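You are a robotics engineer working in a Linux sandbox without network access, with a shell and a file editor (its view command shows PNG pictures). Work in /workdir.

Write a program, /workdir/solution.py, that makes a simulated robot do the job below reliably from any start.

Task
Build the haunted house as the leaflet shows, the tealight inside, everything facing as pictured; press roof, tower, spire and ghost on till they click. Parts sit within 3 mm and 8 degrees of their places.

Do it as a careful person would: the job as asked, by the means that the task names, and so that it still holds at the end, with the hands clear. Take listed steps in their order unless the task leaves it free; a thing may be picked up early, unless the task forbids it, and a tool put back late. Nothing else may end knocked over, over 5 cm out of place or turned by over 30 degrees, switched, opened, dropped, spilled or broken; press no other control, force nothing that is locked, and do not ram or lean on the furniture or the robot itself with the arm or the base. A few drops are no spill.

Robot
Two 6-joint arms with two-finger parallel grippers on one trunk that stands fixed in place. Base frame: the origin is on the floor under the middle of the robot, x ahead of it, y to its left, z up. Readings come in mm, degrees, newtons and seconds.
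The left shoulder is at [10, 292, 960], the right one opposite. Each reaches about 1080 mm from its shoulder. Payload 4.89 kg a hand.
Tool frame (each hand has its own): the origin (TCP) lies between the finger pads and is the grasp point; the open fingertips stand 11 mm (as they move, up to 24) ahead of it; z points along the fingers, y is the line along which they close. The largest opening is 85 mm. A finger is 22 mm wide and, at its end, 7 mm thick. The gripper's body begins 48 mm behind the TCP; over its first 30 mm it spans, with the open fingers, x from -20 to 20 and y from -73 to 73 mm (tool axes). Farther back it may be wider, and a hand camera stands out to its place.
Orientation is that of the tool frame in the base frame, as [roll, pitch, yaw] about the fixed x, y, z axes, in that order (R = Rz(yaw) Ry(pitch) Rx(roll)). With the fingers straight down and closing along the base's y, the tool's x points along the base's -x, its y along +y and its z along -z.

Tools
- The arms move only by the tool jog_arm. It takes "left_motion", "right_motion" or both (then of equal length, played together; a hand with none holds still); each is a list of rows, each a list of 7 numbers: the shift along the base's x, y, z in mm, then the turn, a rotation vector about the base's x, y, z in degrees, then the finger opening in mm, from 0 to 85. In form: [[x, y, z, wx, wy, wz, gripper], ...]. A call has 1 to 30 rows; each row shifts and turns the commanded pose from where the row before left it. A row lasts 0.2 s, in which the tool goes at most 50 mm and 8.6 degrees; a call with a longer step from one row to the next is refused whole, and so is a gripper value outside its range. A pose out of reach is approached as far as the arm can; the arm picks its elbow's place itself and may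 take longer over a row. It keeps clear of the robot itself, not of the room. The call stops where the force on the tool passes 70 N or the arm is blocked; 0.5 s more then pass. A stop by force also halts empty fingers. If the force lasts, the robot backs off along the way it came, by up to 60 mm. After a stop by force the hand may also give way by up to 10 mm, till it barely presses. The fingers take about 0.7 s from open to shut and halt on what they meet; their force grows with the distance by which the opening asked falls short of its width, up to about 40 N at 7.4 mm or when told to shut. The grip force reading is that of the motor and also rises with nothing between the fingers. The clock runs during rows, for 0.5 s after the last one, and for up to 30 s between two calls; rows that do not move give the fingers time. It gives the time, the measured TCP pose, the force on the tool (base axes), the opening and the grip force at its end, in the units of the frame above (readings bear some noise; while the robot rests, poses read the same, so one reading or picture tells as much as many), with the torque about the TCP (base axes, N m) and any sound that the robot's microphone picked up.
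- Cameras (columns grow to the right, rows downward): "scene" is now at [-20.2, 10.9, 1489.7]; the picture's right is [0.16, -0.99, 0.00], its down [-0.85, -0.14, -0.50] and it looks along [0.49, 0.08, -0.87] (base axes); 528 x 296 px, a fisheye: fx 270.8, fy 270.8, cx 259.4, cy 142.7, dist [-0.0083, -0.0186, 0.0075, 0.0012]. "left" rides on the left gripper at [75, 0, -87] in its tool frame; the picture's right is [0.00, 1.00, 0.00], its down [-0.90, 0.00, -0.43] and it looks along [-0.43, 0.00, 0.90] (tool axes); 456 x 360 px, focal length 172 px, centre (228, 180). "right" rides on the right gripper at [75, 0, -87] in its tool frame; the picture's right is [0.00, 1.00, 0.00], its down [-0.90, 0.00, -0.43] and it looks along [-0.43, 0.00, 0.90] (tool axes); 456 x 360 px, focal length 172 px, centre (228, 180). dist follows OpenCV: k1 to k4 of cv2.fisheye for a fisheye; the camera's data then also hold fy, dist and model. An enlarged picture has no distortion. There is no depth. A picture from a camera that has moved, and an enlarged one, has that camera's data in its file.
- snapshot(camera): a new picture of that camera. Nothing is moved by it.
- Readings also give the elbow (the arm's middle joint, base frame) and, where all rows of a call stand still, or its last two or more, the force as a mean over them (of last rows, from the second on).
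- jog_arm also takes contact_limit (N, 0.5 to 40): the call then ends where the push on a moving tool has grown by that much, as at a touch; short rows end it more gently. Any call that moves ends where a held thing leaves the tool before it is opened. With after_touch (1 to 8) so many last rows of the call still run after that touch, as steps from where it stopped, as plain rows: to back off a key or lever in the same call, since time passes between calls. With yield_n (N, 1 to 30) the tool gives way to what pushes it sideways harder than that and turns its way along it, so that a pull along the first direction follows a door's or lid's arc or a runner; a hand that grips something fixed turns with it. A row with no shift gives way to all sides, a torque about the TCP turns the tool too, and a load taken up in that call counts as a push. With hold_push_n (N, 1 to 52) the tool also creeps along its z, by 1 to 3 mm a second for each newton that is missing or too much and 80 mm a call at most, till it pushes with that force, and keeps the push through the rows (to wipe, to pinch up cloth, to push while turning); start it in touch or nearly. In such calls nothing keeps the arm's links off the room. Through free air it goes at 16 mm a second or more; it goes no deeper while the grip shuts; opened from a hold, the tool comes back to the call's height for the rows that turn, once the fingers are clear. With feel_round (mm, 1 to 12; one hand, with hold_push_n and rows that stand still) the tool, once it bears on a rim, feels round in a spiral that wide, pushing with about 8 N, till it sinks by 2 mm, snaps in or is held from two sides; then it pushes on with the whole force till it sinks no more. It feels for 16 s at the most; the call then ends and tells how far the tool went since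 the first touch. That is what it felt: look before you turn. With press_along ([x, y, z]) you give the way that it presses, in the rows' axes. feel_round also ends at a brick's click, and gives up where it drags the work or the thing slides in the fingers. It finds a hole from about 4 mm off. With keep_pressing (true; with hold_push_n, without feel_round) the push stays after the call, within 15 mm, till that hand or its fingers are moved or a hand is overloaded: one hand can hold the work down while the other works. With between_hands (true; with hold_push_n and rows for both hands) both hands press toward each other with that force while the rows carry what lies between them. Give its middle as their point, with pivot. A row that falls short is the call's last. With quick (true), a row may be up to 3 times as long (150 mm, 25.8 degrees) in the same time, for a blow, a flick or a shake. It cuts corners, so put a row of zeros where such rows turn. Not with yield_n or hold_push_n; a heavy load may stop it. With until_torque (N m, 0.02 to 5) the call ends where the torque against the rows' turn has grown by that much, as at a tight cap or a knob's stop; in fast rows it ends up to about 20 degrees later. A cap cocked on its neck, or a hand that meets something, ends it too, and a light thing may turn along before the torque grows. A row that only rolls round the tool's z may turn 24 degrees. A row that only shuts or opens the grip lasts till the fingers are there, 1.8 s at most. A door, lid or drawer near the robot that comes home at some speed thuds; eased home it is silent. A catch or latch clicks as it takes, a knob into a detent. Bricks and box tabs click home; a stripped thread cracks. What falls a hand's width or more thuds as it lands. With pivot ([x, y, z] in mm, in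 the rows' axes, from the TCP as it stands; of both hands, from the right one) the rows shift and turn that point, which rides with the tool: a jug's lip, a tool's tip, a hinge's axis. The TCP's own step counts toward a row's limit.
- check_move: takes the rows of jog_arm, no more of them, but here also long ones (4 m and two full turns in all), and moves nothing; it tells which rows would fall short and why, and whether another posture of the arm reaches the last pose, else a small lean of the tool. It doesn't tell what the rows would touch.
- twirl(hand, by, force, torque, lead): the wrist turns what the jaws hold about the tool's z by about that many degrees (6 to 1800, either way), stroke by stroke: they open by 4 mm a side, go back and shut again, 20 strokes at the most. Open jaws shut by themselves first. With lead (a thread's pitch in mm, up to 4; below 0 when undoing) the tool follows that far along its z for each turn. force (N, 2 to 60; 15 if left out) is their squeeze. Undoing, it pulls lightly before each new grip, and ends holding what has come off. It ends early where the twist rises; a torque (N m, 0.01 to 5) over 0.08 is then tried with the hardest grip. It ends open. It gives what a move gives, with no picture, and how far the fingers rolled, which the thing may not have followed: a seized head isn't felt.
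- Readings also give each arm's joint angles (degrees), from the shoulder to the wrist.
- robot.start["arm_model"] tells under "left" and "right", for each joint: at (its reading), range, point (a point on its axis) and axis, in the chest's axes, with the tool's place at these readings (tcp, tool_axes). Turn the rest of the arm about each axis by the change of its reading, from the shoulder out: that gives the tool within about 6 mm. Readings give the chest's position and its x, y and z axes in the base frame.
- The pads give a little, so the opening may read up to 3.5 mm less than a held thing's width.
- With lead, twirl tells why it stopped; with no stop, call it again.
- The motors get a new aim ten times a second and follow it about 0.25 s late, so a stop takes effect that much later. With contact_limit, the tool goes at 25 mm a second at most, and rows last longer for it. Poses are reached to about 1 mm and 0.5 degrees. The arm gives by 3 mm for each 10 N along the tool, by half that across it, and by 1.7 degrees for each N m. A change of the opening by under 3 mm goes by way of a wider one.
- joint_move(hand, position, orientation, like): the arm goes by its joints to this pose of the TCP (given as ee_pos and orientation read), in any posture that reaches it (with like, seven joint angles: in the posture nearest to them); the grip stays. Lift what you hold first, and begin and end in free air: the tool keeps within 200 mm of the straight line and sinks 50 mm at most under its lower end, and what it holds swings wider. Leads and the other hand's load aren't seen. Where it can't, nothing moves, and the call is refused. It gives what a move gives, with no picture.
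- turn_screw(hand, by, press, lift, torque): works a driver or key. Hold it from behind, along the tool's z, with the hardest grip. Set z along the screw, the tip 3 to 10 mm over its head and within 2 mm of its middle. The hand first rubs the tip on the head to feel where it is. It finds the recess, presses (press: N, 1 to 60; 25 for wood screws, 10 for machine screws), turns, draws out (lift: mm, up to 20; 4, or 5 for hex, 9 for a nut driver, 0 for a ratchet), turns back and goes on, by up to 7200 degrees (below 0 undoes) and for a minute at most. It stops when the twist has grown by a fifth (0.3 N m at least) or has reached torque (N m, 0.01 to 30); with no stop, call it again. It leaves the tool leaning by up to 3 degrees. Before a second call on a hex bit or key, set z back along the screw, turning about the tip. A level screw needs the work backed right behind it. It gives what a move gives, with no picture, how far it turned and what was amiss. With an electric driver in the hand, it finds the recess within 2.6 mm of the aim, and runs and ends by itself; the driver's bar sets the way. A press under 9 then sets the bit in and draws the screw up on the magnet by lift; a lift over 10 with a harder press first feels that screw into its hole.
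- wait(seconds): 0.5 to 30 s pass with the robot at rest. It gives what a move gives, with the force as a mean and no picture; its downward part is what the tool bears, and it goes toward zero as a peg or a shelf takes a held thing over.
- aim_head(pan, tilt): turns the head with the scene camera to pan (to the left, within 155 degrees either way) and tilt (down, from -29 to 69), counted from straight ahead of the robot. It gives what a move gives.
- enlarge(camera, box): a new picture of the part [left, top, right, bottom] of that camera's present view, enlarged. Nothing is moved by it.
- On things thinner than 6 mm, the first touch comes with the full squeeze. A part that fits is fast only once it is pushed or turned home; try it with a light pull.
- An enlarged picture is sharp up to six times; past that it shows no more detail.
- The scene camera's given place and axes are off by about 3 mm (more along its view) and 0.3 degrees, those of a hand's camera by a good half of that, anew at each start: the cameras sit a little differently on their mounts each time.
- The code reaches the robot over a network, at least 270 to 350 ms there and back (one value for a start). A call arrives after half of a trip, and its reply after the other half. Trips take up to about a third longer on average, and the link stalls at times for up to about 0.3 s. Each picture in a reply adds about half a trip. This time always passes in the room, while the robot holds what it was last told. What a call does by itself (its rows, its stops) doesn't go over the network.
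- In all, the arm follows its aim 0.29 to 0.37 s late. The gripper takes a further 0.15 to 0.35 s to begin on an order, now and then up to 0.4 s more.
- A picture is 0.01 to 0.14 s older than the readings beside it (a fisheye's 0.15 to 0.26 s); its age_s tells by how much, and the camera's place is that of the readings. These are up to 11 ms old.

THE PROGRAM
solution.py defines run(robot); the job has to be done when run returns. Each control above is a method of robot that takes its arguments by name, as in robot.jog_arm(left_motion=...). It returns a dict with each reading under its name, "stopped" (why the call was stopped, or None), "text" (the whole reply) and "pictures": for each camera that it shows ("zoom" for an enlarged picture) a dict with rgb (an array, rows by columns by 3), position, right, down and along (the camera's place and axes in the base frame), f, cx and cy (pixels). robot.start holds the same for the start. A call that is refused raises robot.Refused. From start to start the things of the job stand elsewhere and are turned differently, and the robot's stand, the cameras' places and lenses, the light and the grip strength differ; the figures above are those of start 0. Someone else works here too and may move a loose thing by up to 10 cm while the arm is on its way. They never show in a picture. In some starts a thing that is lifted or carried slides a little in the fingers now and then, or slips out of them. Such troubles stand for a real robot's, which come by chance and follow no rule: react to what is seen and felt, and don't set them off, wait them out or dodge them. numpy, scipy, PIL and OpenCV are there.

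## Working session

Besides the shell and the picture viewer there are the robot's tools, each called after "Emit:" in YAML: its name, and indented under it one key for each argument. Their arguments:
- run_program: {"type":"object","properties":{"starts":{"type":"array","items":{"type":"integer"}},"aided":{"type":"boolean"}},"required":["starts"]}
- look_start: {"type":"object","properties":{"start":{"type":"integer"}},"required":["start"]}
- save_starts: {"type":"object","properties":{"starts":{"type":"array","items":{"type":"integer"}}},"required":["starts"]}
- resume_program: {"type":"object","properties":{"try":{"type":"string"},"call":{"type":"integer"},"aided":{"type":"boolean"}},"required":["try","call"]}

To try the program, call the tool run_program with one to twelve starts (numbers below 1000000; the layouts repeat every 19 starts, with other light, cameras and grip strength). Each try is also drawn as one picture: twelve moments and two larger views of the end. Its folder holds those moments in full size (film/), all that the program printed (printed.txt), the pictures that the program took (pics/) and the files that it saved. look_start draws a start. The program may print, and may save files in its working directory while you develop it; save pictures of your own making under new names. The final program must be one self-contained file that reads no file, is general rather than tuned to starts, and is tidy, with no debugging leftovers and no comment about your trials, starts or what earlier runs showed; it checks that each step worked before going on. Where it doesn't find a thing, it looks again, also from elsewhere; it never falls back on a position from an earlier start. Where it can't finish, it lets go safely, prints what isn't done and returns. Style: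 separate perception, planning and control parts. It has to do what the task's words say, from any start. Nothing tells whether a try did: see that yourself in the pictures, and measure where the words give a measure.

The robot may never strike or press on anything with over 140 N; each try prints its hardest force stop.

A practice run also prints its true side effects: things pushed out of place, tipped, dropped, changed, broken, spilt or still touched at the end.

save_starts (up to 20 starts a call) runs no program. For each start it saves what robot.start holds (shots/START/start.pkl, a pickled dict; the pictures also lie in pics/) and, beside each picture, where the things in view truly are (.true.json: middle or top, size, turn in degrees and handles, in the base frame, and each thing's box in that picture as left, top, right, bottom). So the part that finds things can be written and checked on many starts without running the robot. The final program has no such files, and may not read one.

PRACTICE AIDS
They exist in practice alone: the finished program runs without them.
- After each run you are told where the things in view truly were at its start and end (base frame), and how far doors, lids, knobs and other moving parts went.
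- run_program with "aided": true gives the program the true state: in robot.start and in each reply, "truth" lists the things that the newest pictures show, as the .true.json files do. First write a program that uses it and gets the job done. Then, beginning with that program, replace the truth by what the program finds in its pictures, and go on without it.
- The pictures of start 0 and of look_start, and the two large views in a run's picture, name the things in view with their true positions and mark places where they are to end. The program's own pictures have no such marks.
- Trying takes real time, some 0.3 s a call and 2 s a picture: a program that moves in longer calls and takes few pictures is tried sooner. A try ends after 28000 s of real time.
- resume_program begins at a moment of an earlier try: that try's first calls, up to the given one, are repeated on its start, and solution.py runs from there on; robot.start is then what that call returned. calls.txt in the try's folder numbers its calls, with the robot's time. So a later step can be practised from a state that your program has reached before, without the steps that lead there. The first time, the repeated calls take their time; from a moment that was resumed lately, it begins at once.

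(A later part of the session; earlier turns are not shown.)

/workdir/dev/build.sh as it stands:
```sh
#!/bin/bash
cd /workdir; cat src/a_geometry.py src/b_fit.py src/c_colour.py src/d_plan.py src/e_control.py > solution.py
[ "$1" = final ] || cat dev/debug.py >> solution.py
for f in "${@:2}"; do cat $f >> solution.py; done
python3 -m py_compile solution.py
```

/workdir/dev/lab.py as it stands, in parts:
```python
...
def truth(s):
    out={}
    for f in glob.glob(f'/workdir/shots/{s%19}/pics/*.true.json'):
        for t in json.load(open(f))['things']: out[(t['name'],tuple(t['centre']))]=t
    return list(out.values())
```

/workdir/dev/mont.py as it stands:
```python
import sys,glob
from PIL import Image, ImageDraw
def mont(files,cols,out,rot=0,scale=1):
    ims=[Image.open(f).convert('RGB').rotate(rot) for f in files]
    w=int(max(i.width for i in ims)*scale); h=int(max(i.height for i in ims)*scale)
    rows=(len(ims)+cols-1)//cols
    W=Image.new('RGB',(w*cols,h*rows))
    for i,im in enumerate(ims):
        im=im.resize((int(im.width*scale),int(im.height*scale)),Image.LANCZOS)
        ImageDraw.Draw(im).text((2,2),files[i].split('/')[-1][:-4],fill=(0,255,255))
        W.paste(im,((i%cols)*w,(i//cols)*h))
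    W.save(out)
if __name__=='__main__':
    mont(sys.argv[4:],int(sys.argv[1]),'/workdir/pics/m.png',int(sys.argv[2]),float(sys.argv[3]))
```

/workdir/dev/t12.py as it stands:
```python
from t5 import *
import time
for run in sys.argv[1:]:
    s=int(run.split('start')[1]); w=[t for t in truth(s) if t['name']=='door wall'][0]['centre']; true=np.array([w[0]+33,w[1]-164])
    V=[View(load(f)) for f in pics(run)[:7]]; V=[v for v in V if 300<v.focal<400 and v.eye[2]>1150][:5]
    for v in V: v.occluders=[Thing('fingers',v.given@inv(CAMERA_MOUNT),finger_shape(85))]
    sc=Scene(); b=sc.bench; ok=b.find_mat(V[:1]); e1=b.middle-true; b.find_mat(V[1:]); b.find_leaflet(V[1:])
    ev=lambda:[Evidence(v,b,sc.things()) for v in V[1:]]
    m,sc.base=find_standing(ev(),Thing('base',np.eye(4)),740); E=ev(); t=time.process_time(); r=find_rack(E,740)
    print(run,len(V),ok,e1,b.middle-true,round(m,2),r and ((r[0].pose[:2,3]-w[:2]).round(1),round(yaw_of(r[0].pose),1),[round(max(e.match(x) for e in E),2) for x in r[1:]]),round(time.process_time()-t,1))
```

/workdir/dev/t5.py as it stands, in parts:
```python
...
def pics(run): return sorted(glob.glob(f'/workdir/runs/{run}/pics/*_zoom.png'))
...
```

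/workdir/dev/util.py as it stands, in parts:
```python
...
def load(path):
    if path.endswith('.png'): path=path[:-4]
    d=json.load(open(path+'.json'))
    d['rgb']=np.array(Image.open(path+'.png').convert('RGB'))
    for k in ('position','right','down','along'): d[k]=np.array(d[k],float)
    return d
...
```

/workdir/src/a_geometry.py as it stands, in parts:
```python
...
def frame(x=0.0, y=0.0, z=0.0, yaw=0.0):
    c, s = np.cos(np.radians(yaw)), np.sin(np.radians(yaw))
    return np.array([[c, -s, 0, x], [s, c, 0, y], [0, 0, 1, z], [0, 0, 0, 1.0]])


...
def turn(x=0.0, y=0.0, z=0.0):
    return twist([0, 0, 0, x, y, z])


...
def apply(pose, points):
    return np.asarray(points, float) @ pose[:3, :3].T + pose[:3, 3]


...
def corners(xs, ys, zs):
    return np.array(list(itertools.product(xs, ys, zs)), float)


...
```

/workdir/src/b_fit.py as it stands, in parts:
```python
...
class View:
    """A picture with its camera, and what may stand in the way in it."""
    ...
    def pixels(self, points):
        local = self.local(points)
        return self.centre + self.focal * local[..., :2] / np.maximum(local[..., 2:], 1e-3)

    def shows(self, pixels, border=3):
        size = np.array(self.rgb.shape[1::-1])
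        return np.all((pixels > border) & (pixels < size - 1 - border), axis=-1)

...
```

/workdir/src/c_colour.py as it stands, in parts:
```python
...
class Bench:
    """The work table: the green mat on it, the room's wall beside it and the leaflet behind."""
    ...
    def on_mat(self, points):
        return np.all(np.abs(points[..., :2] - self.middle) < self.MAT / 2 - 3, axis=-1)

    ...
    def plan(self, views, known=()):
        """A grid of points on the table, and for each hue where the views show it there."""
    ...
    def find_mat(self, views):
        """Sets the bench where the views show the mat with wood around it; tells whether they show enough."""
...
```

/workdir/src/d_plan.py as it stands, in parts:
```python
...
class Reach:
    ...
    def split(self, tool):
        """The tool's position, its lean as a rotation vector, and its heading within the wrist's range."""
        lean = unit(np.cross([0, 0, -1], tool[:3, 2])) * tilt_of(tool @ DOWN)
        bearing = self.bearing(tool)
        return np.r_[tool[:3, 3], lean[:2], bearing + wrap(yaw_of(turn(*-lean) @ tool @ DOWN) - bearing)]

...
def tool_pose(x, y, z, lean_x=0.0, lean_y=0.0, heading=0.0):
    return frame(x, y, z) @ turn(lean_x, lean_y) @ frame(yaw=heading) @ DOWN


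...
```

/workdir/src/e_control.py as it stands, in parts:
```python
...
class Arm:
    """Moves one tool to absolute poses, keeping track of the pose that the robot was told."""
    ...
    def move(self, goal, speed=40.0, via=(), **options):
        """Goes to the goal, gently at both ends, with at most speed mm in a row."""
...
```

View /workdir/pics/m.png

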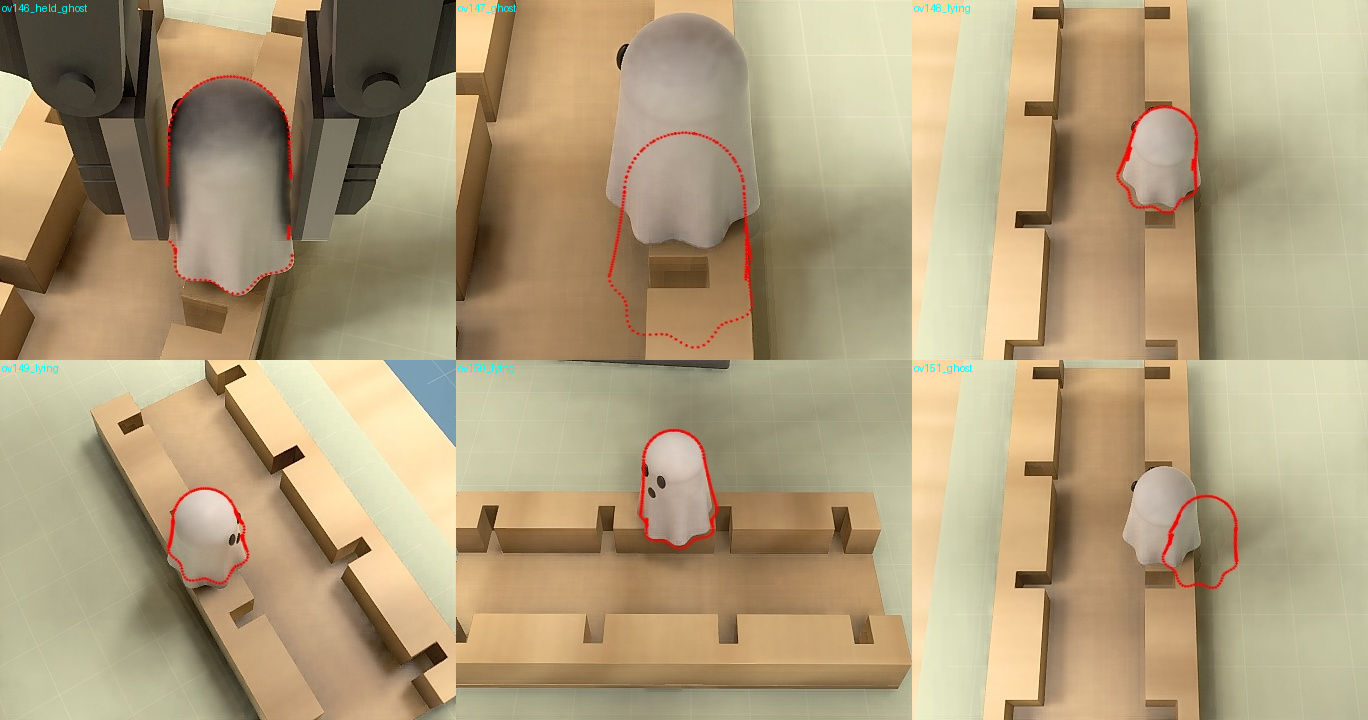

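```bash
cd /workdir/dev && ./build.sh dev && export OMP_NUM_THREADS=1 && python3 t12.py 021_start13 021_start11 | sed 's/np.float..//g'
```

```text
021_start13 5 True [-4. -4.] [-4.  0.] 0.82 (array([-1.9,  0.3]), (-90.0), [(0.26), (0.41), (0.56), (0.15)]) 4.4
021_start11 5 True [0. 0.] [-4.  0.] 0.85 (array([-1.8,  1.3]), (-89.9), [(0.21), (0.39), (0.54), (0.0)]) 4.1
```

Emit:
run_program:
  starts: [14,15,16,17,18,20]
  aided: true

```text
start 14: the program ran to its end; ended at 723 s after 326 calls; force stops 0; side effects: none; picture: runs/022_start14/film.png
truly, at the start (base frame, mm): house base middle [671.0, -274.0, 780.0], turned 143.0 degrees; door wall middle [639.0, -88.0, 778.0], turned -90.0 degrees; window wall middle [684.0, -88.0, 778.0], turned -90.0 degrees; window wall middle [729.0, -88.0, 778.0], turned -90.0 degrees; window wall middle [774.0, -88.0, 778.0], turned -90.0 degrees; battery tealight middle [487.0, -166.0, 757.0], turned 73.0 degrees; house roof middle [795.0, -462.0, 768.0], turned 68.0 degrees; house tower middle [590.0, -425.0, 762.0], turned 18.0 degrees; tower spire middle [515.0, -457.0, 770.0], turned 94.0 degrees; yard ghost middle [527.0, -321.0, 761.0], turned -106.0 degrees; grinning pumpkin middle [586.0, 72.0, 755.0], turned -76.0 degrees; toy candle middle [688.0, 102.0, 770.0], turned -90.0 degrees; picket fence middle [731.0, 64.0, 766.0], turned -90.0 degrees; top hat middle [581.0, 157.0, 753.0], turned -90.0 degrees; grave cross middle [786.0, 64.0, 779.0], turned -90.0 degrees; picket fence middle [731.0, 140.0, 766.0], turned -90.0 degrees
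truly, at the end (base frame, mm): house base middle [670.0, -274.0, 780.0], turned 143.0 degrees; door wall middle [704.0, -271.0, 785.0], turned 143.0 degrees; window wall middle [710.0, -317.0, 785.0], turned -127.0 degrees; window wall middle [663.0, -323.0, 785.0], turned 143.0 degrees; window wall middle [657.0, -277.0, 785.0], turned -127.0 degrees; battery tealight middle [683.0, -296.0, 767.0], turned 25.0 degrees; house roof middle [683.0, -297.0, 842.0], turned -37.0 degrees; house tower middle [683.0, -297.0, 885.0], turned -128.0 degrees; tower spire middle [683.0, -297.0, 931.0], turned 103.0 degrees; yard ghost middle [648.0, -219.0, 771.0], turned 143.0 degrees; raven middle [560.0, 234.0, 757.0], turned -102.0 degrees; graveyard plinth middle [701.0, 307.0, 771.0], turned -90.0 degrees; top hat middle [581.0, 157.0, 753.0], turned -90.0 degrees; grinning pumpkin middle [586.0, 72.0, 755.0], turned -76.0 degrees
setback: the tealight is not where it was
the haunted house is built
CHECK ok

start 15: the program ran to its end; ended at 883 s after 388 calls; force stops 0; side effects: none; picture: runs/022_start15/film.png
truly, at the start (base frame, mm): house base middle [687.0, -264.0, 780.0], turned 70.0 degrees; door wall middle [639.0, -88.0, 778.0], turned -90.0 degrees; window wall middle [684.0, -88.0, 778.0], turned -90.0 degrees; window wall middle [729.0, -88.0, 778.0], turned -90.0 degrees; window wall middle [774.0, -88.0, 778.0], turned -90.0 degrees; battery tealight middle [738.0, -7.0, 757.0], turned 64.0 degrees; house roof middle [773.0, -443.0, 768.0], turned -174.0 degrees; house tower middle [560.0, -539.0, 762.0], turned 28.0 degrees; tower spire middle [522.0, -132.0, 770.0], turned 33.0 degrees; yard ghost middle [810.0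, -273.0, 761.0], turned 117.0 degrees; toy candle middle [688.0, 102.0, 770.0], turned -90.0 degrees; grinning pumpkin middle [586.0, 72.0, 755.0], turned -76.0 degrees; picket fence middle [731.0, 64.0, 766.0], turned -90.0 degrees; picket fence middle [731.0, 140.0, 766.0], turned -90.0 degrees; top hat middle [581.0, 157.0, 753.0], turned -90.0 degrees; grave cross middle [786.0, 64.0, 779.0], turned -90.0 degrees
truly, at the end (base frame, mm): house base middle [618.0, -264.0, 780.0], turned 70.0 degrees; door wall middle [631.0, -295.0, 785.0], turned -110.0 degrees; window wall middle [589.0, -314.0, 785.0], turned 159.0 degrees; window wall middle [569.0, -272.0, 785.0], turned -110.0 degrees; window wall middle [612.0, -252.0, 785.0], turned 160.0 degrees; battery tealight middle [600.0, -283.0, 767.0], turned -30.0 degrees; house roof middle [600.0, -283.0, 842.0], turned -110.0 degrees; house tower middle [600.0, -283.0, 885.0], turned 70.0 degrees; tower spire middle [600.0, -283.0, 931.0], turned -17.0 degrees; yard ghost middle [665.0, -226.0, 771.0], turned 70.0 degrees; raven middle [560.0, 234.0, 757.0], turned -102.0 degrees; graveyard plinth middle [701.0, 307.0, 771.0], turned -90.0 degrees; top hat middle [581.0, 157.0, 753.0], turned -90.0 degrees; grinning pumpkin middle [586.0, 72.0, 755.0], turned -76.0 degrees
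setback: the views of the base disagree
the haunted house is built
CHECK ok

start 16: the program ran to its end; ended at 743 s after 349 calls; force stops 0; side effects: none; picture: runs/022_start16/film.png
truly, at the start (base frame, mm): house base middle [704.0, -425.0, 780.0], turned -83.0 degrees; door wall middle [538.0, -188.0, 778.0], turned -90.0 degrees; window wall middle [583.0, -188.0, 778.0], turned -90.0 degrees; window wall middle [628.0, -188.0, 778.0], turned -90.0 degrees; window wall middle [673.0, -188.0, 778.0], turned -90.0 degrees; battery tealight middle [608.0, -276.0, 757.0], turned -177.0 degrees; house roof middle [563.0, -567.0, 768.0], turned -82.0 degrees; house tower middle [493.0, -367.0, 762.0], turned -101.0 degrees; tower spire middle [414.0, -607.0, 770.0], turned -31.0 degrees; yard ghost middle [512.0, -427.0, 761.0], turned 162.0 degrees; toy candle middle [588.0, 2.0, 770.0], turned -90.0 degrees; picket fence middle [631.0, -36.0, 766.0], turned -90.0 degrees; grave cross middle [686.0, -36.0, 779.0], turned -90.0 degrees; grinning pumpkin middle [486.0, -28.0, 755.0], turned -76.0 degrees; picket fence middle [631.0, 40.0, 766.0], turned -90.0 degrees; gravestone middle [686.0, 40.0, 776.0], turned -90.0 degrees
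truly, at the end (base frame, mm): house base middle [704.0, -423.0, 780.0], turned -82.0 degrees; door wall middle [678.0, -402.0, 785.0], turned 98.0 degrees; window wall middle [707.0, -365.0, 785.0], turned -172.0 degrees; window wall middle [744.0, -394.0, 785.0], turned 97.0 degrees; window wall middle [715.0, -431.0, 785.0], turned -172.0 degrees; battery tealight middle [711.0, -398.0, 767.0], turned 130.0 degrees; house roof middle [711.0, -398.0, 842.0], turned 7.0 degrees; house tower middle [711.0, -398.0, 885.0], turned -82.0 degrees; tower spire middle [711.0, -398.0, 931.0], turned 21.0 degrees; yard ghost middle [681.0, -479.0, 771.0], turned -81.0 degrees; leg bone middle [664.0, 431.0, 767.0], turned 180.0 degrees; arm bone middle [665.0, 393.0, 768.0], turned 180.0 degrees; arm bone middle [665.0, 355.0, 768.0], turned 180.0 degrees; graveyard plinth middle [601.0, 207.0, 771.0], turned -90.0 degrees; raven middle [460.0, 134.0, 757.0], turned -102.0 degrees; picket fence middle [631.0, -36.0, 766.0], turned -90.0 degrees
setback: the tower is not where it was
the haunted house is built
CHECK ok

start 17: the program ran to its end; ended at 916 s after 375 calls; force stops 0; side effects: none; picture: runs/022_start17/film.png
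truly, at the start (base frame, mm): house base middle [819.0, -276.0, 780.0], turned 21.0 degrees; door wall middle [689.0, -88.0, 778.0], turned -90.0 degrees; window wall middle [734.0, -88.0, 778.0], turned -90.0 degrees; window wall middle [779.0, -88.0, 778.0], turned -90.0 degrees; window wall middle [824.0, -88.0, 778.0], turned -90.0 degrees; battery tealight middle [626.0, -134.0, 757.0], turned -172.0 degrees; house roof middle [747.0, -457.0, 768.0], turned -80.0 degrees; house tower middle [654.0, -405.0, 762.0], turned -45.0 degrees; tower spire middle [621.0, -239.0, 770.0], turned 25.0 degrees; yard ghost middle [574.0, -398.0, 761.0], turned 1.0 degrees; grinning pumpkin middle [636.0, 72.0, 755.0], turned -76.0 degrees; top hat middle [631.0, 157.0, 753.0], turned -90.0 degrees; toy candle middle [738.0, 102.0, 770.0], turned -90.0 degrees; picket fence middle [781.0, 64.0, 766.0], turned -90.0 degrees; raven middle [610.0, 234.0, 757.0], turned -102.0 degrees; picket fence middle [781.0, 140.0, 766.0], turned -90.0 degrees
truly, at the end (base frame, mm): house base middle [770.0, -221.0, 780.0], turned 21.0 degrees; door wall middle [755.0, -251.0, 785.0], turned -159.0 degrees; window wall middle [713.0, -231.0, 785.0], turned 111.0 degrees; window wall middle [733.0, -189.0, 785.0], turned -159.0 degrees; battery tealight middle [744.0, -219.0, 767.0], turned 88.0 degrees; house roof middle [744.0, -220.0, 842.0], turned 20.0 degrees; house tower middle [744.0, -220.0, 885.0], turned 20.0 degrees; tower spire middle [744.0, -220.0, 931.0], turned 45.0 degrees; yard ghost middle [829.0, -231.0, 771.0], turned 21.0 degrees; raven middle [610.0, 234.0, 757.0], turned -102.0 degrees; top hat middle [631.0, 157.0, 753.0], turned -90.0 degrees; grinning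 pumpkin middle [636.0, 72.0, 755.0], turned -76.0 degrees
setback: the views of the base disagree
setback: the ghost is not where it was
the haunted house is built
CHECK ok

start 18: the program ran to its end; ended at 729 s after 334 calls; force stops 0; side effects: none; picture: runs/022_start18/film.png
truly, at the start (base frame, mm): house base middle [437.0, -247.0, 780.0], turned -75.0 degrees; door wall middle [439.0, -88.0, 778.0], turned -90.0 degrees; window wall middle [484.0, -88.0, 778.0], turned -90.0 degrees; window wall middle [529.0, -88.0, 778.0], turned -90.0 degrees; window wall middle [574.0, -88.0, 778.0], turned -90.0 degrees; battery tealight middle [580.0, -218.0, 757.0], turned 145.0 degrees; house roof middle [522.0, -494.0, 768.0], turned 145.0 degrees; house tower middle [299.0, -322.0, 762.0], turned 109.0 degrees; tower spire middle [396.0, -7.0, 770.0], turned -34.0 degrees; yard ghost middle [363.0, -392.0, 761.0], turned 146.0 degrees; grave cross middle [586.0, 64.0, 779.0], turned -90.0 degrees; picket fence middle [531.0, 64.0, 766.0], turned -90.0 degrees; gravestone middle [586.0, 140.0, 776.0], turned -90.0 degrees; toy candle middle [488.0, 102.0, 770.0], turned -90.0 degrees; picket fence middle [531.0, 140.0, 766.0], turned -90.0 degrees; grinning pumpkin middle [386.0, 72.0, 755.0], turned -76.0 degrees
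truly, at the end (base frame, mm): house base middle [438.0, -249.0, 780.0], turned -75.0 degrees; door wall middle [409.0, -231.0, 785.0], turned 105.0 degrees; window wall middle [433.0, -191.0, 785.0], turned -165.0 degrees; window wall middle [473.0, -215.0, 785.0], turned 105.0 degrees; window wall middle [450.0, -255.0, 785.0], turned -165.0 degrees; battery tealight middle [442.0, -223.0, 767.0], turned 147.0 degrees; house roof middle [441.0, -223.0, 842.0], turned 105.0 degrees; house tower middle [441.0, -223.0, 885.0], turned 105.0 degrees; tower spire middle [441.0, -223.0, 931.0], turned -79.0 degrees; yard ghost middle [421.0, -307.0, 771.0], turned -75.0 degrees; arm bone middle [565.0, 455.0, 768.0], turned 180.0 degrees; graveyard plinth middle [501.0, 307.0, 771.0], turned -90.0 degrees; arm bone middle [565.0, 493.0, 768.0], turned 180.0 degrees; leg bone middle [564.0, 531.0, 767.0], turned -180.0 degrees; leg bone middle [564.0, 569.0, 767.0], turned 180.0 degrees; raven middle [360.0, 234.0, 757.0], turned -102.0 degrees
setback: the tealight is not where it was
the haunted house is built
CHECK ok

start 20: the program ran to its end; ended at 58 s after 19 calls; force stops 0; side effects: none; picture: runs/022_start20/film.png
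truly, at the start (base frame, mm): house base middle [688.0, -236.0, 780.0], turned -102.0 degrees; door wall middle [689.0, -88.0, 778.0], turned -90.0 degrees; window wall middle [734.0, -88.0, 778.0], turned -90.0 degrees; window wall middle [779.0, -88.0, 778.0], turned -90.0 degrees; window wall middle [824.0, -88.0, 778.0], turned -90.0 degrees; battery tealight middle [589.0, -365.0, 757.0], turned 7.0 degrees; house roof middle [599.0, -485.0, 768.0], turned 34.0 degrees; house tower middle [807.0, -374.0, 762.0], turned 96.0 degrees; tower spire middle [542.0, -288.0, 770.0], turned -62.0 degrees; yard ghost middle [815.0, -163.0, 761.0], turned -174.0 degrees; grinning pumpkin middle [636.0, 72.0, 755.0], turned -76.0 degrees; top hat middle [631.0, 157.0, 753.0], turned -90.0 degrees; toy candle middle [738.0, 102.0, 770.0], turned -90.0 degrees; raven middle [610.0, 234.0, 757.0], turned -102.0 degrees; picket fence middle [781.0, 64.0, 766.0], turned -90.0 degrees; picket fence middle [781.0, 140.0, 766.0], turned -90.0 degrees
truly, at the end (base frame, mm): house base middle [688.0, -236.0, 780.0], turned -102.0 degrees; door wall middle [689.0, -88.0, 778.0], turned -90.0 degrees; window wall middle [734.0, -88.0, 778.0], turned -90.0 degrees; window wall middle [779.0, -88.0, 778.0], turned -90.0 degrees; window wall middle [824.0, -88.0, 778.0], turned -90.0 degrees; battery tealight middle [589.0, -365.0, 757.0], turned 7.0 degrees; house roof middle [599.0, -485.0, 768.0], turned 34.0 degrees; house tower middle [807.0, -374.0, 762.0], turned 96.0 degrees; tower spire middle [542.0, -288.0, 770.0], turned -62.0 degrees; yard ghost middle [815.0, -163.0, 761.0], turned -174.0 degrees; raven middle [610.0, 234.0, 757.0], turned -102.0 degrees; top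 hat middle [631.0, 157.0, 753.0], turned -90.0 degrees
setback: stopped in row 8 (right hand): the arm was blocked (forearm on something outside); the commanded pose is now the measured one
setback: stopped in row 9 (right hand): the arm was blocked; the commanded pose is now the measured one
setback: stopped in row 10 (right hand): the arm was blocked (forearm on something outside); the commanded pose is now the measured one
not fitted: tealight, window wall, window wall, window wall, door wall, roof, tower, spire, ghost
CHECK [('tealight', ([-114.0, -150.0, -10.0], 0, 0)), ('window wall', ([38.0, 159.0, -7.0], -78, 0)), ('window wall', ([-1.0, 133.0, -7.0], 12, 0)), ('window wall', ([24.0, 94.0, -7.0], -78, 0)), ('door wall', ([19.0, 120.0, -7.0], 12, 0)), ('roof', ([-104.0, -270.0, -74.0], -44, 0)), ('tower', ([104.0, -159.0, -123.0], 18, 0)), ('spire', ([-161.0, -73.0, -161.0], 0, 0)), ('ghost', ([167.0, 118.0, -10.0], -72, 0))]
```

```bash
cd /workdir && cut -c1-260 runs/022_start20/log.txt | head -20; cat runs/022_start20/calls.txt | cut -c1-120 | head -22; python3 dev/mont.py 3 180 1 runs/022_start20/pics/000_right.png runs/022_start20/pics/000_left.png $(ls runs/022_start20/pics/*zoom*.png | head -4)
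```

```text
  standing base 0.38 [689.6 -239.0 740.0 yaw -101.4 tilt 0.0] 7.7s
  standing window wall 0.1 [951.0 -360.9 743.0 yaw 164.7 tilt 0.0] 5.5s
!!! SETBACK 43.5 stopped in row 8 (right hand): the arm was blocked (forearm on something outside); the commanded pose is now the measured one
    jog 46.3 {} [797.7 -434.2 1083.1 yaw -89.9 tilt 0.4] [-0.4, 0.8, 0.2] 85.3 TOUCH ['the right forearm leant on something, up to 31 N', 'stops so far: 1', 'stopped in row 8 (right hand): the arm was blocked (forearm on something outside); the commanded pose 
!!! SETBACK 46.3 stopped in row 9 (right hand): the arm was blocked; the commanded pose is now the measured one
    jog 49.6 {} [820.1 -423.6 1086.5 yaw -57.5 tilt 0.4] [-0.9, 1.0, 0.4] 85.3 TOUCH ['the right forearm leant on something, up to 67 N', 'hardest press of base, trunk or arm so far: 52 N', 'stops so far: 2', 'stopped in row 9 (right hand): the arm was blocked
!!! SETBACK 49.6 stopped in row 10 (right hand): the arm was blocked (forearm on something outside); the commanded pose is now the measured one
    jog 53.1 {} [845.9 -424.7 1088.0 yaw -17.5 tilt 0.6] [0.0, 0.6, -0.1] 85.3 TOUCH ['the right forearm leant on something, up to 64 N', 'hardest press of base, trunk or arm so far: 58 N', 'stops so far: 3', 'stopped in row 10 (right hand): the arm was blocke
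    jog 56.7 {} [519.0 -415.3 1079.3 yaw 0.1 tilt 0.1] [0.2, -0.6, -0.7] 85.3  ['hardest press of base, trunk or arm so far: 58 N', 'stops so far: 3']
CHECK [('tealight', ([-114.0, -150.0, -10.0], 0, 0)), ('window wall', ([38.0, 159.0, -7.0], -78, 0)), ('window wall', ([-1.0, 133.0, -7.0], 12, 0)), ('window wall', ([24.0, 94.0, -7.0], -78, 0)), ('door wall', ([19.0, 120.0, -7.0], 12, 0)), ('roof', ([-104.0, 
1 3.6 s jog_arm
2 7.2 s jog_arm
3 7.5 s enlarge
4 10.3 s jog_arm
5 10.6 s enlarge
6 13.9 s jog_arm
7 14.2 s enlarge
8 17.1 s jog_arm
9 17.4 s enlarge
10 20.1 s jog_arm
11 20.3 s enlarge
12 43.5 s jog_arm
13 43.8 s enlarge
14 46.3 s jog_arm
15 49.6 s jog_arm
16 53.1 s jog_arm
17 56.7 s jog_arm
18 57.0 s snapshot
19 57.4 s snapshot
```

View /workdir/pics/m.png

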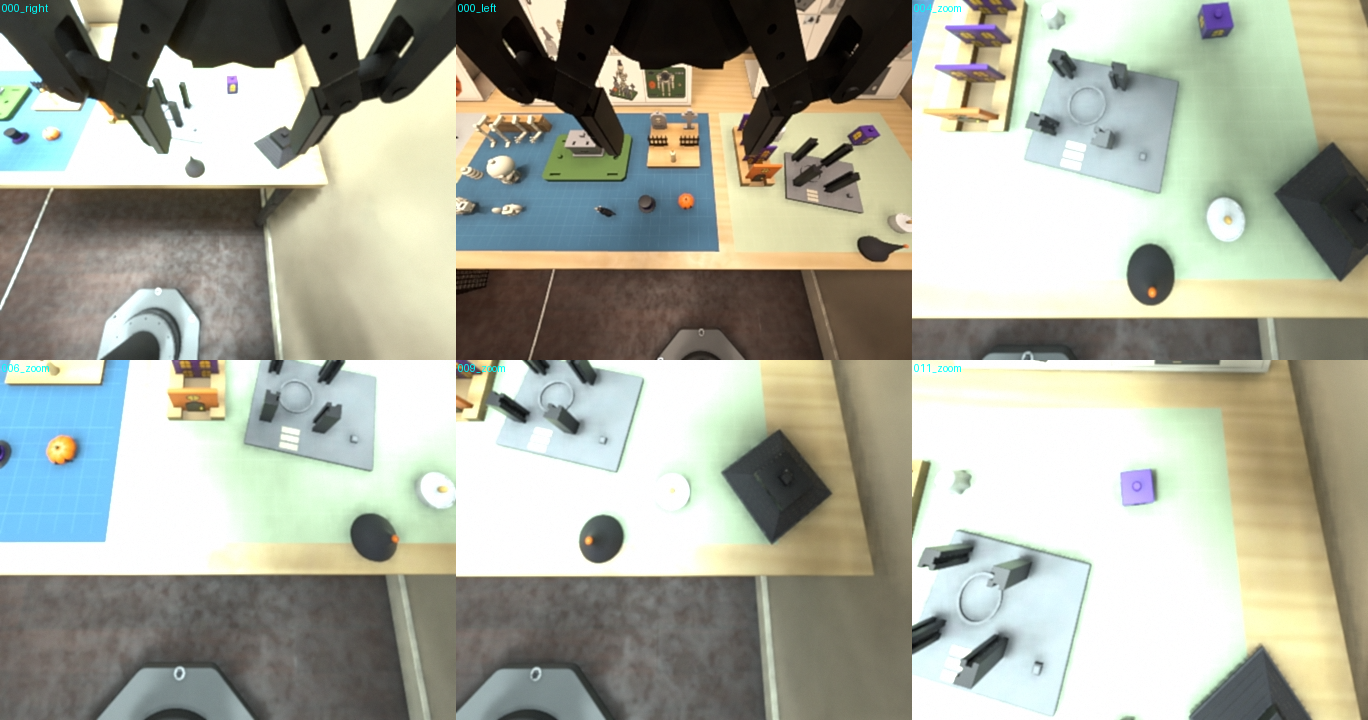

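```bash
cd /workdir/dev && cat lab.py | head -40; cat > t15.py <<'E'
from t5 import *
for s in range(38):
    st=pickle.load(open(f'/workdir/shots/{s}/start.pkl','rb'))
    w=[t for t in truth(s) if t['name']=='door wall'][0]['centre']; m=np.array([w[0]+33,w[1]-164,740])
    g=np.array([m+(x,y,0) for x in range(-170,171,20) for y in range(-210,211,20)],float)
    o=f'{s:2d}'
    for c in ('right','left','scene'):
        p=st['pictures'][c]; v=View(p); u=v.pixels(g); ok=v.shows(u); u=u[ok].astype(int); px=v.rgb[u[:,1],u[:,0]].astype(float)
        px=px[px[:,1]>=np.percentile(px[:,1],50)] if len(px) else np.zeros((1,3))
        o+=f' | {c[0]} mat {np.median(px,0).astype(int)} mean {v.rgb.mean():.0f} sat {(v.rgb.max(2)>250).mean():.2f}'
    print(o)
E
python3 t15.py
```

```text
import sys,json,glob,pickle,re,numpy as np,cv2
sys.path.insert(0,'/workdir/dev')
from util import load,tile
def source(*parts):
    g={'__name__':'sol'}
    exec(compile(''.join(open(f'/workdir/src/{p}').read() for p in parts),'sol','exec'),g)
    return g
NAMES={'house base':'base','battery tealight':'tealight','house roof':'roof','house tower':'tower','tower spire':'spire','yard ghost':'ghost','door wall':'door wall','window wall':'window wall'}
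def truth(s):
    out={}
    for f in glob.glob(f'/workdir/shots/{s%19}/pics/*.true.json'):
        for t in json.load(open(f))['things']: out[(t['name'],tuple(t['centre']))]=t
    return list(out.values())
 0 | r mat [231 223 172] mean 93 sat 0.02 | l mat [220 217 172] mean 111 sat 0.11 | s mat [239 225 172] mean 99 sat 0.06
 1 | r mat [222 210 162] mean 89 sat 0.02 | l mat [200 190 148] mean 86 sat 0.01 | s mat [244 236 187] mean 111 sat 0.09
 2 | r mat [199 192 153] mean 77 sat 0.00 | l mat [214 204 157] mean 82 sat 0.03 | s mat [220 215 166] mean 98 sat 0.00
 3 | r mat [229 220 170] mean 88 sat 0.02 | l mat [180 173 136] mean 98 sat 0.00 | s mat [214 205 159] mean 116 sat 0.05
 4 | r mat [249 246 194] mean 98 sat 0.08 | l mat [226 218 171] mean 97 sat 0.08 | s mat [255 255 215] mean 123 sat 0.13
 5 | r mat [195 175 131] mean 89 sat 0.00 | l mat [187 176 134] mean 98 sat 0.00 | s mat [232 225 180] mean 104 sat 0.05
 6 | r mat [255 255 233] mean 109 sat 0.09 | l mat [255 233 178] mean 92 sat 0.12 | s mat [231 224 178] mean 109 sat 0.03
 7 | r mat [243 253 217] mean 102 sat 0.06 | l mat [209 198 154] mean 85 sat 0.04 | s mat [247 232 183] mean 109 sat 0.02
 8 | r mat [228 224 176] mean 93 sat 0.02 | l mat [206 195 150] mean 95 sat 0.04 | s mat [227 226 181] mean 123 sat 0.03
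 9 | r mat [246 244 206] mean 99 sat 0.00 | l mat [222 209 161] mean 94 sat 0.06 | s mat [252 244 196] mean 118 sat 0.08
10 | r mat [206 202 162] mean 81 sat 0.00 | l mat [131 120  90] mean 54 sat 0.00 | s mat [255 242 192] mean 118 sat 0.13
11 | r mat [212 213 172] mean 87 sat 0.00 | l mat [178 167 127] mean 80 sat 0.00 | s mat [229 217 172] mean 110 sat 0.04
12 | r mat [216 204 160] mean 91 sat 0.00 | l mat [174 170 131] mean 75 sat 0.00 | s mat [225 215 171] mean 96 sat 0.01
13 | r mat [255 255 254] mean 110 sat 0.11 | l mat [199 195 155] mean 81 sat 0.02 | s mat [226 223 180] mean 105 sat 0.01
14 | r mat [239 234 187] mean 96 sat 0.03 | l mat [240 223 170] mean 107 sat 0.13 | s mat [230 210 158] mean 107 sat 0.04
15 | r mat [255 255 219] mean 111 sat 0.14 | l mat [182 177 140] mean 93 sat 0.00 | s mat [190 189 151] mean 93 sat 0.00
16 | r mat [224 217 169] mean 94 sat 0.04 | l mat [222 217 173] mean 120 sat 0.11 | s mat [219 215 168] mean 109 sat 0.01
17 | r mat [242 235 191] mean 92 sat 0.02 | l mat [191 180 140] mean 86 sat 0.00 | s mat [228 223 179] mean 107 sat 0.01
18 | r mat [186 174 135] mean 82 sat 0.00 | l mat [195 184 141] mean 110 sat 0.00 | s mat [226 217 171] mean 124 sat 0.08
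19 | r mat [188 176 135] mean 79 sat 0.00 | l mat [183 170 130] mean 82 sat 0.00 | s mat [198 193 154] mean 96 sat 0.00
20 | r mat [255 255 255] mean 154 sat 0.25 | l mat [222 216 170] mean 103 sat 0.08 | s mat [248 235 182] mean 119 sat 0.08
21 | r mat [192 187 147] mean 76 sat 0.00 | l mat [211 206 161] mean 91 sat 0.03 | s mat [241 245 209] mean 124 sat 0.02
22 | r mat [209 200 156] mean 89 sat 0.00 | l mat [194 184 143] mean 106 sat 0.00 | s mat [254 245 188] mean 136 sat 0.17
23 | r mat [254 243 193] mean 96 sat 0.08 | l mat [178 174 137] mean 77 sat 0.00 | s mat [230 228 182] mean 112 sat 0.04
24 | r mat [219 213 173] mean 89 sat 0.00 | l mat [219 218 175] mean 112 sat 0.12 | s mat [214 211 171] mean 107 sat 0.00
25 | r mat [237 235 187] mean 89 sat 0.02 | l mat [235 220 169] mean 93 sat 0.10 | s mat [203 199 157] mean 94 sat 0.00
26 | r mat [239 238 209] mean 95 sat 0.01 | l mat [194 179 138] mean 78 sat 0.01 | s mat [255 245 191] mean 117 sat 0.11
27 | r mat [219 204 159] mean 90 sat 0.02 | l mat [205 185 141] mean 90 sat 0.00 | s mat [219 212 167] mean 117 sat 0.01
28 | r mat [255 255 222] mean 108 sat 0.12 | l mat [195 193 152] mean 89 sat 0.01 | s mat [230 211 159] mean 109 sat 0.06
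29 | r mat [222 225 185] mean 89 sat 0.00 | l mat [172 170 136] mean 77 sat 0.00 | s mat [225 212 165] mean 106 sat 0.04
30 | r mat [232 225 183] mean 90 sat 0.00 | l mat [202 189 146] mean 98 sat 0.00 | s mat [214 202 156] mean 105 sat 0.02
31 | r mat [215 199 153] mean 94 sat 0.02 | l mat [219 207 157] mean 95 sat 0.08 | s mat [240 235 185] mean 114 sat 0.07
32 | r mat [255 254 217] mean 100 sat 0.09 | l mat [202 204 163] mean 81 sat 0.01 | s mat [235 227 179] mean 108 sat 0.05
33 | r mat [238 230 193] mean 91 sat 0.00 | l mat [173 167 129] mean 82 sat 0.00 | s mat [209 206 160] mean 105 sat 0.00
34 | r mat [219 214 169] mean 87 sat 0.03 | l mat [207 220 182] mean 120 sat 0.04 | s mat [233 227 177] mean 111 sat 0.05
35 | r mat [207 188 142] mean 83 sat 0.00 | l mat [172 162 125] mean 88 sat 0.00 | s mat [229 219 171] mean 120 sat 0.10
36 | r mat [255 243 200] mean 99 sat 0.10 | l mat [212 202 159] mean 91 sat 0.02 | s mat [233 233 188] mean 111 sat 0.03
37 | r mat [225 222 173] mean 104 sat 0.08 | l mat [202 192 146] mean 119 sat 0.09 | s mat [192 181 140] mean 100 sat 0.00
```

```bash
cd /workdir && cat > dev/x1.py <<'E'

def run(robot):
    Arm(robot, "left").move(tool_pose(450, 400, 1080))
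    a = Arm(robot, "right")
    for x, y, z in ((650, -300, 1150), (650, -300, 1000), (620, -365, 900), (589, -365, 820)):
        a.move(tool_pose(x, y, z))
        o = f"{z}: "
        p = robot.snapshot(camera="right")["pictures"]["right"]["rgb"]; o += f"snap {p.mean():.0f} mid {p[60:120,200:256].mean():.0f};"
        for box in ([0, 0, 456, 360], [114, 0, 342, 180], [190, 60, 266, 120]):
            p = robot.enlarge(camera="right", box=box)["pictures"]["zoom"]["rgb"]; h, w = p.shape[:2]
            sx, sy = w / (box[2] - box[0]), h / (box[3] - box[1])
            o += f" zoom {p.mean():.0f} mid {p[int((60-box[1])*sy):int((120-box[1])*sy), int((200-box[0])*sx):int((256-box[0])*sx)].mean():.0f};"
        print(o)
E
dev/build.sh final dev/x1.py
```

```text
(no output)
```

Emit:
run_program:
  starts: [20]
  aided: true

```text
start 20: the program ran to its end; ended at 20 s after 21 calls; force stops 0; side effects: none; picture: runs/023_start20/film.png
truly, at the start (base frame, mm): house base middle [688.0, -236.0, 780.0], turned -102.0 degrees; door wall middle [689.0, -88.0, 778.0], turned -90.0 degrees; window wall middle [734.0, -88.0, 778.0], turned -90.0 degrees; window wall middle [779.0, -88.0, 778.0], turned -90.0 degrees; window wall middle [824.0, -88.0, 778.0], turned -90.0 degrees; battery tealight middle [589.0, -365.0, 757.0], turned 7.0 degrees; house roof middle [599.0, -485.0, 768.0], turned 34.0 degrees; house tower middle [807.0, -374.0, 762.0], turned 96.0 degrees; tower spire middle [542.0, -288.0, 770.0], turned -62.0 degrees; yard ghost middle [815.0, -163.0, 761.0], turned -174.0 degrees; grinning pumpkin middle [636.0, 72.0, 755.0], turned -76.0 degrees; top hat middle [631.0, 157.0, 753.0], turned -90.0 degrees; toy candle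 middle [738.0, 102.0, 770.0], turned -90.0 degrees; raven middle [610.0, 234.0, 757.0], turned -102.0 degrees; picket fence middle [781.0, 64.0, 766.0], turned -90.0 degrees; picket fence middle [781.0, 140.0, 766.0], turned -90.0 degrees
truly, at the end (base frame, mm): house base middle [688.0, -236.0, 780.0], turned -102.0 degrees; door wall middle [689.0, -88.0, 778.0], turned -90.0 degrees; window wall middle [734.0, -88.0, 778.0], turned -90.0 degrees; window wall middle [779.0, -88.0, 778.0], turned -90.0 degrees; window wall middle [824.0, -88.0, 778.0], turned -90.0 degrees; battery tealight middle [589.0, -365.0, 757.0], turned 7.0 degrees; house roof middle [599.0, -485.0, 768.0], turned 34.0 degrees; house tower middle [807.0, -374.0, 762.0], turned 96.0 degrees; tower spire middle [542.0, -288.0, 770.0], turned -62.0 degrees; yard ghost middle [815.0, -163.0, 761.0], turned -174.0 degrees; raven middle [610.0, 234.0, 757.0], turned -102.0 degrees; grinning pumpkin middle [636.0, 72.0, 755.0], turned -76.0 degrees; top hat middle [631.0, 157.0, 753.0], turned -90.0 degrees
1150: snap 162 mid 230; zoom 160 mid 229; zoom 176 mid 220; zoom 214 mid 213;
1000: snap 149 mid 215; zoom 156 mid 220; zoom 179 mid 213; zoom 217 mid 209;
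900: snap 149 mid 246; zoom 150 mid 247; zoom 168 mid 246; zoom 232 mid 237;
820: snap 140 mid 176; zoom 138 mid 174; zoom 133 mid 163; zoom 168 mid 172;
```

```bash
cd /workdir && python3 dev/mont.py 4 180 0.7 $(ls runs/023_start20/pics/*.png | tail -n +4 | head -16)
```

```text
(no output)
```

View /workdir/pics/m.png

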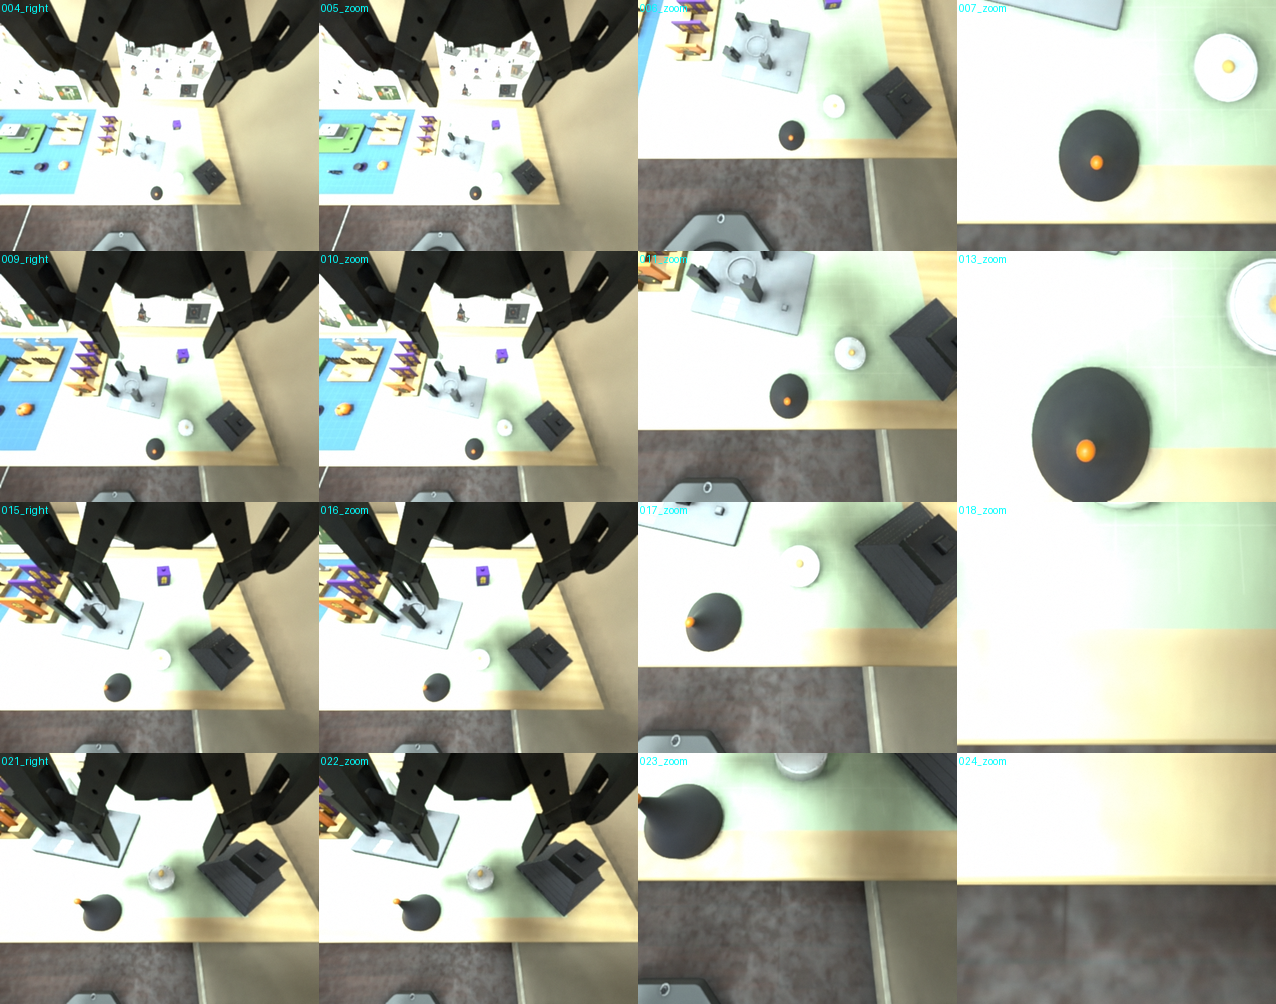

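```bash
cd /workdir/dev && cat t5.py | head -20; cat > t16.py <<'E'
from t5 import *
def head(st,pan=-27,tilt=52,f=270):
    p=st['pictures']['scene']; R0=np.array([p['right'],p['down'],p['along']]).T
    R=(frame(yaw=pan)@turn(y=tilt))[:3,:3]@np.array([[0,0,1],[-1,0,0],[0,-1,0]])
    u=np.indices((296,528))[::-1].transpose(1,2,0)+0.5-(264,148)
    d=np.dstack([u/f,np.ones((296,528))])@R.T@R0
    r=np.hypot(d[...,0],d[...,1]); th=np.arctan2(r,d[...,2]); k=p['dist']; td=th*(1+k[0]*th**2+k[1]*th**4+k[2]*th**6+k[3]*th**8)
    m=(d[...,:2]*(td/r)[...,None]*p['f']+(p['cx']-.5,p['cy']-.5)).astype(np.float32)
    return dict(rgb=cv2.remap(p['rgb'],m[...,0],m[...,1],cv2.INTER_LINEAR),f=f,cx=264,cy=148,right=R[:,0],down=R[:,1],along=R[:,2],position=p['position'])
if __name__=='__main__':
  ims=[];o=''
  for s in range(38):
    st=pickle.load(open(f'/workdir/shots/{s}/start.pkl','rb'))
    w=[t for t in truth(s) if t['name']=='door wall'][0]['centre']; m=np.array([w[0]+33,w[1]-164])
    v=View(head(st)); b=Bench(); ok=b.find_mat([v]); o+=f'{s}:{(b.middle-m).astype(int) if ok else None} '
    if s in (4,7,10,16,18,20): cv2.imwrite(f'/workdir/pics/h{s}.png',v.rgb[...,::-1])
  print(o)
E
python3 t16.py; python3 mont.py 3 0 0.8 ../pics/h{4,7,10,16,18,20}.png
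```

```text
from lab import *
globals().update({k:v for k,v in source('a_geometry.py','b_fit.py','c_colour.py').items() if k!='__name__'})
def calib(run):
    L=open(f'/workdir/runs/{run}/log.txt').read()
    m=re.search(r'fit calibrate \[(\S+) (\S+) (\S+) yaw (\S+) .*\ncalibrated (\[.*?\])',L)
    return frame(*map(float,m.groups()[:4])), twist(np.array(eval(m.group(5))))
def pics(run): return sorted(glob.glob(f'/workdir/runs/{run}/pics/*_zoom.png'))
if __name__=='__main__':
  rows=[]
  for run in ['015_start0','016_start2','016_start3','016_start5','016_start6']:
    B,C=calib(run)
    for f in pics(run)[5:10]:
        v=View(load(f),C); e=apply(inv(B),v.eye)
        for ax,sg in itertools.product((0,1),(1,-1)):
            half=(78,62)[ax]; along=np.linspace(-45,45,60)
            # profile across the edge, on the plane z=10
            offs=np.arange(-4,10,0.1)
            P=np.zeros((len(offs),len(along),3)); P[...,ax]=sg*(half+offs[:,None]); P[...,1-ax]=along; P[...,2]=10
            W=apply(B,P.reshape(-1,3)); px=v.pixels(W).reshape(len(offs),-1,2).astype(np.float32)
            vis=~KINDS['base'].shape.hides(e,P[45]+[0,0,0.5],0.5)&v.shows(px[45])
0:[-10   4] 1:[-5 36] 2:[-4 34] 3:[-4  0] 4:[-21  36] 5:[-3  0] 6:[ 8 36] 7:[-8  4] 8:[ 4 36] 9:[  7 -10] 10:[ 2 32] 11:[ 0 -4] 12:[-10  34] 13:[-8 32] 14:[ 4 -8] 15:[ 4 -8] 16:[429 -60] 17:[-6 32] 18:[4 0] 19:[ 6 -4] 20:[ 7 32] 21:[-36  22] 22:[-16  12] 23:[-1 32] 24:[1 0] 25:[ 4 -4] 26:[-12   4] 27:[-4  0] 28:[-1  2] 29:[-10   0] 30:[4 0] 31:[2 6] 32:[-4  0] 33:[ 0 -4] 34:[-4 -4] 35:[1 0] 36:[-22  32] 37:[0 4] 
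```

View /workdir/pics/m.png

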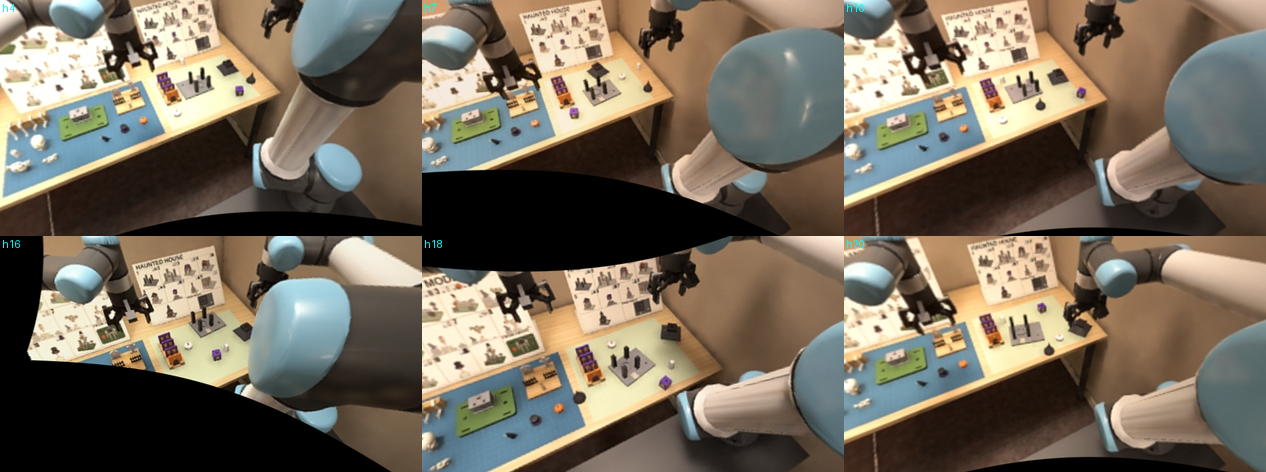

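```bash
cd /workdir/dev && cat > t17.py <<'E'
from t5 import *
for run in ['021_start13','021_start7','021_start9','022_start14','022_start15','022_start16','022_start17','022_start18','017_start6','022_start20']:
    s=int(run.split('start')[1]); T=truth(s); w=[t for t in T if t['name']=='door wall'][0]['centre']; m=np.array([w[0]+33,w[1]-164])
    V=[View(load(f)) for f in pics(run)[:5]]; b=Bench(m); g,maps=b.plan(V[1:]); rel=g[...,:2]-m
    bl=cv2.morphologyEx(maps['blue'].astype(np.uint8),cv2.MORPH_OPEN,np.ones((5,5)))>0; bl&=(rel[...,1]>200)&(rel[...,0]>-250)
    B=[t for t in T if t['name']=='house base'][0]; P=frame(*B['centre'][:2],750,B['yaw'])
    v=V[0]; L=np.log(v.image+2); C=L[...,[0,2]]-L[...,1:2]
    def at(pts):
        u=v.pixels(pts); u=u[v.shows(u)].astype(int); k=v.image[u[:,1],u[:,0]].max(1)<245; u=u[k]
        return np.median(C[u[:,1],u[:,0]],0).round(2),int(np.median(v.image[u[:,1],u[:,0],1]))
    print(run,'blue',rel[bl].min(0),rel[bl].max(0),'mat',*at(g[b.on_mat(g)]),'base',*at(apply(P,corners(range(30,70,5),range(-50,50,5),[0]))))
E
python3 t17.py
```

```text
numpy/_core/fromnumeric.py:3860: RuntimeWarning: Mean of empty slice.
  return _methods._mean(a, axis=axis, dtype=dtype,
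numpy/_core/_methods.py:136: RuntimeWarning: invalid value encountered in divide
  ret = um.true_divide(
numpy/_core/_methods.py:144: RuntimeWarning: invalid value encountered in divide
  ret = ret.dtype.type(ret / rcount)
Traceback (most recent call last):
  File "/workdir/dev/t17.py", line 11, in <module>
    print(run,'blue',rel[bl].min(0),rel[bl].max(0),'mat',*at(g[b.on_mat(g)]),'base',*at(apply(P,corners(range(30,70,5),range(-50,50,5),[0]))))
                                                                                     ~~^^^^^^^^^^^^^^^^^^^^^^^^^^^^^^^^^^^^^^^^^^^^^^^^^^^^^^
  File "/workdir/dev/t17.py", line 10, in at
    return np.median(C[u[:,1],u[:,0]],0).round(2),int(np.median(v.image[u[:,1],u[:,0],1]))
                                                  ~~~^^^^^^^^^^^^^^^^^^^^^^^^^^^^^^^^^^^^^
ValueError: cannot convert float NaN to integer
```

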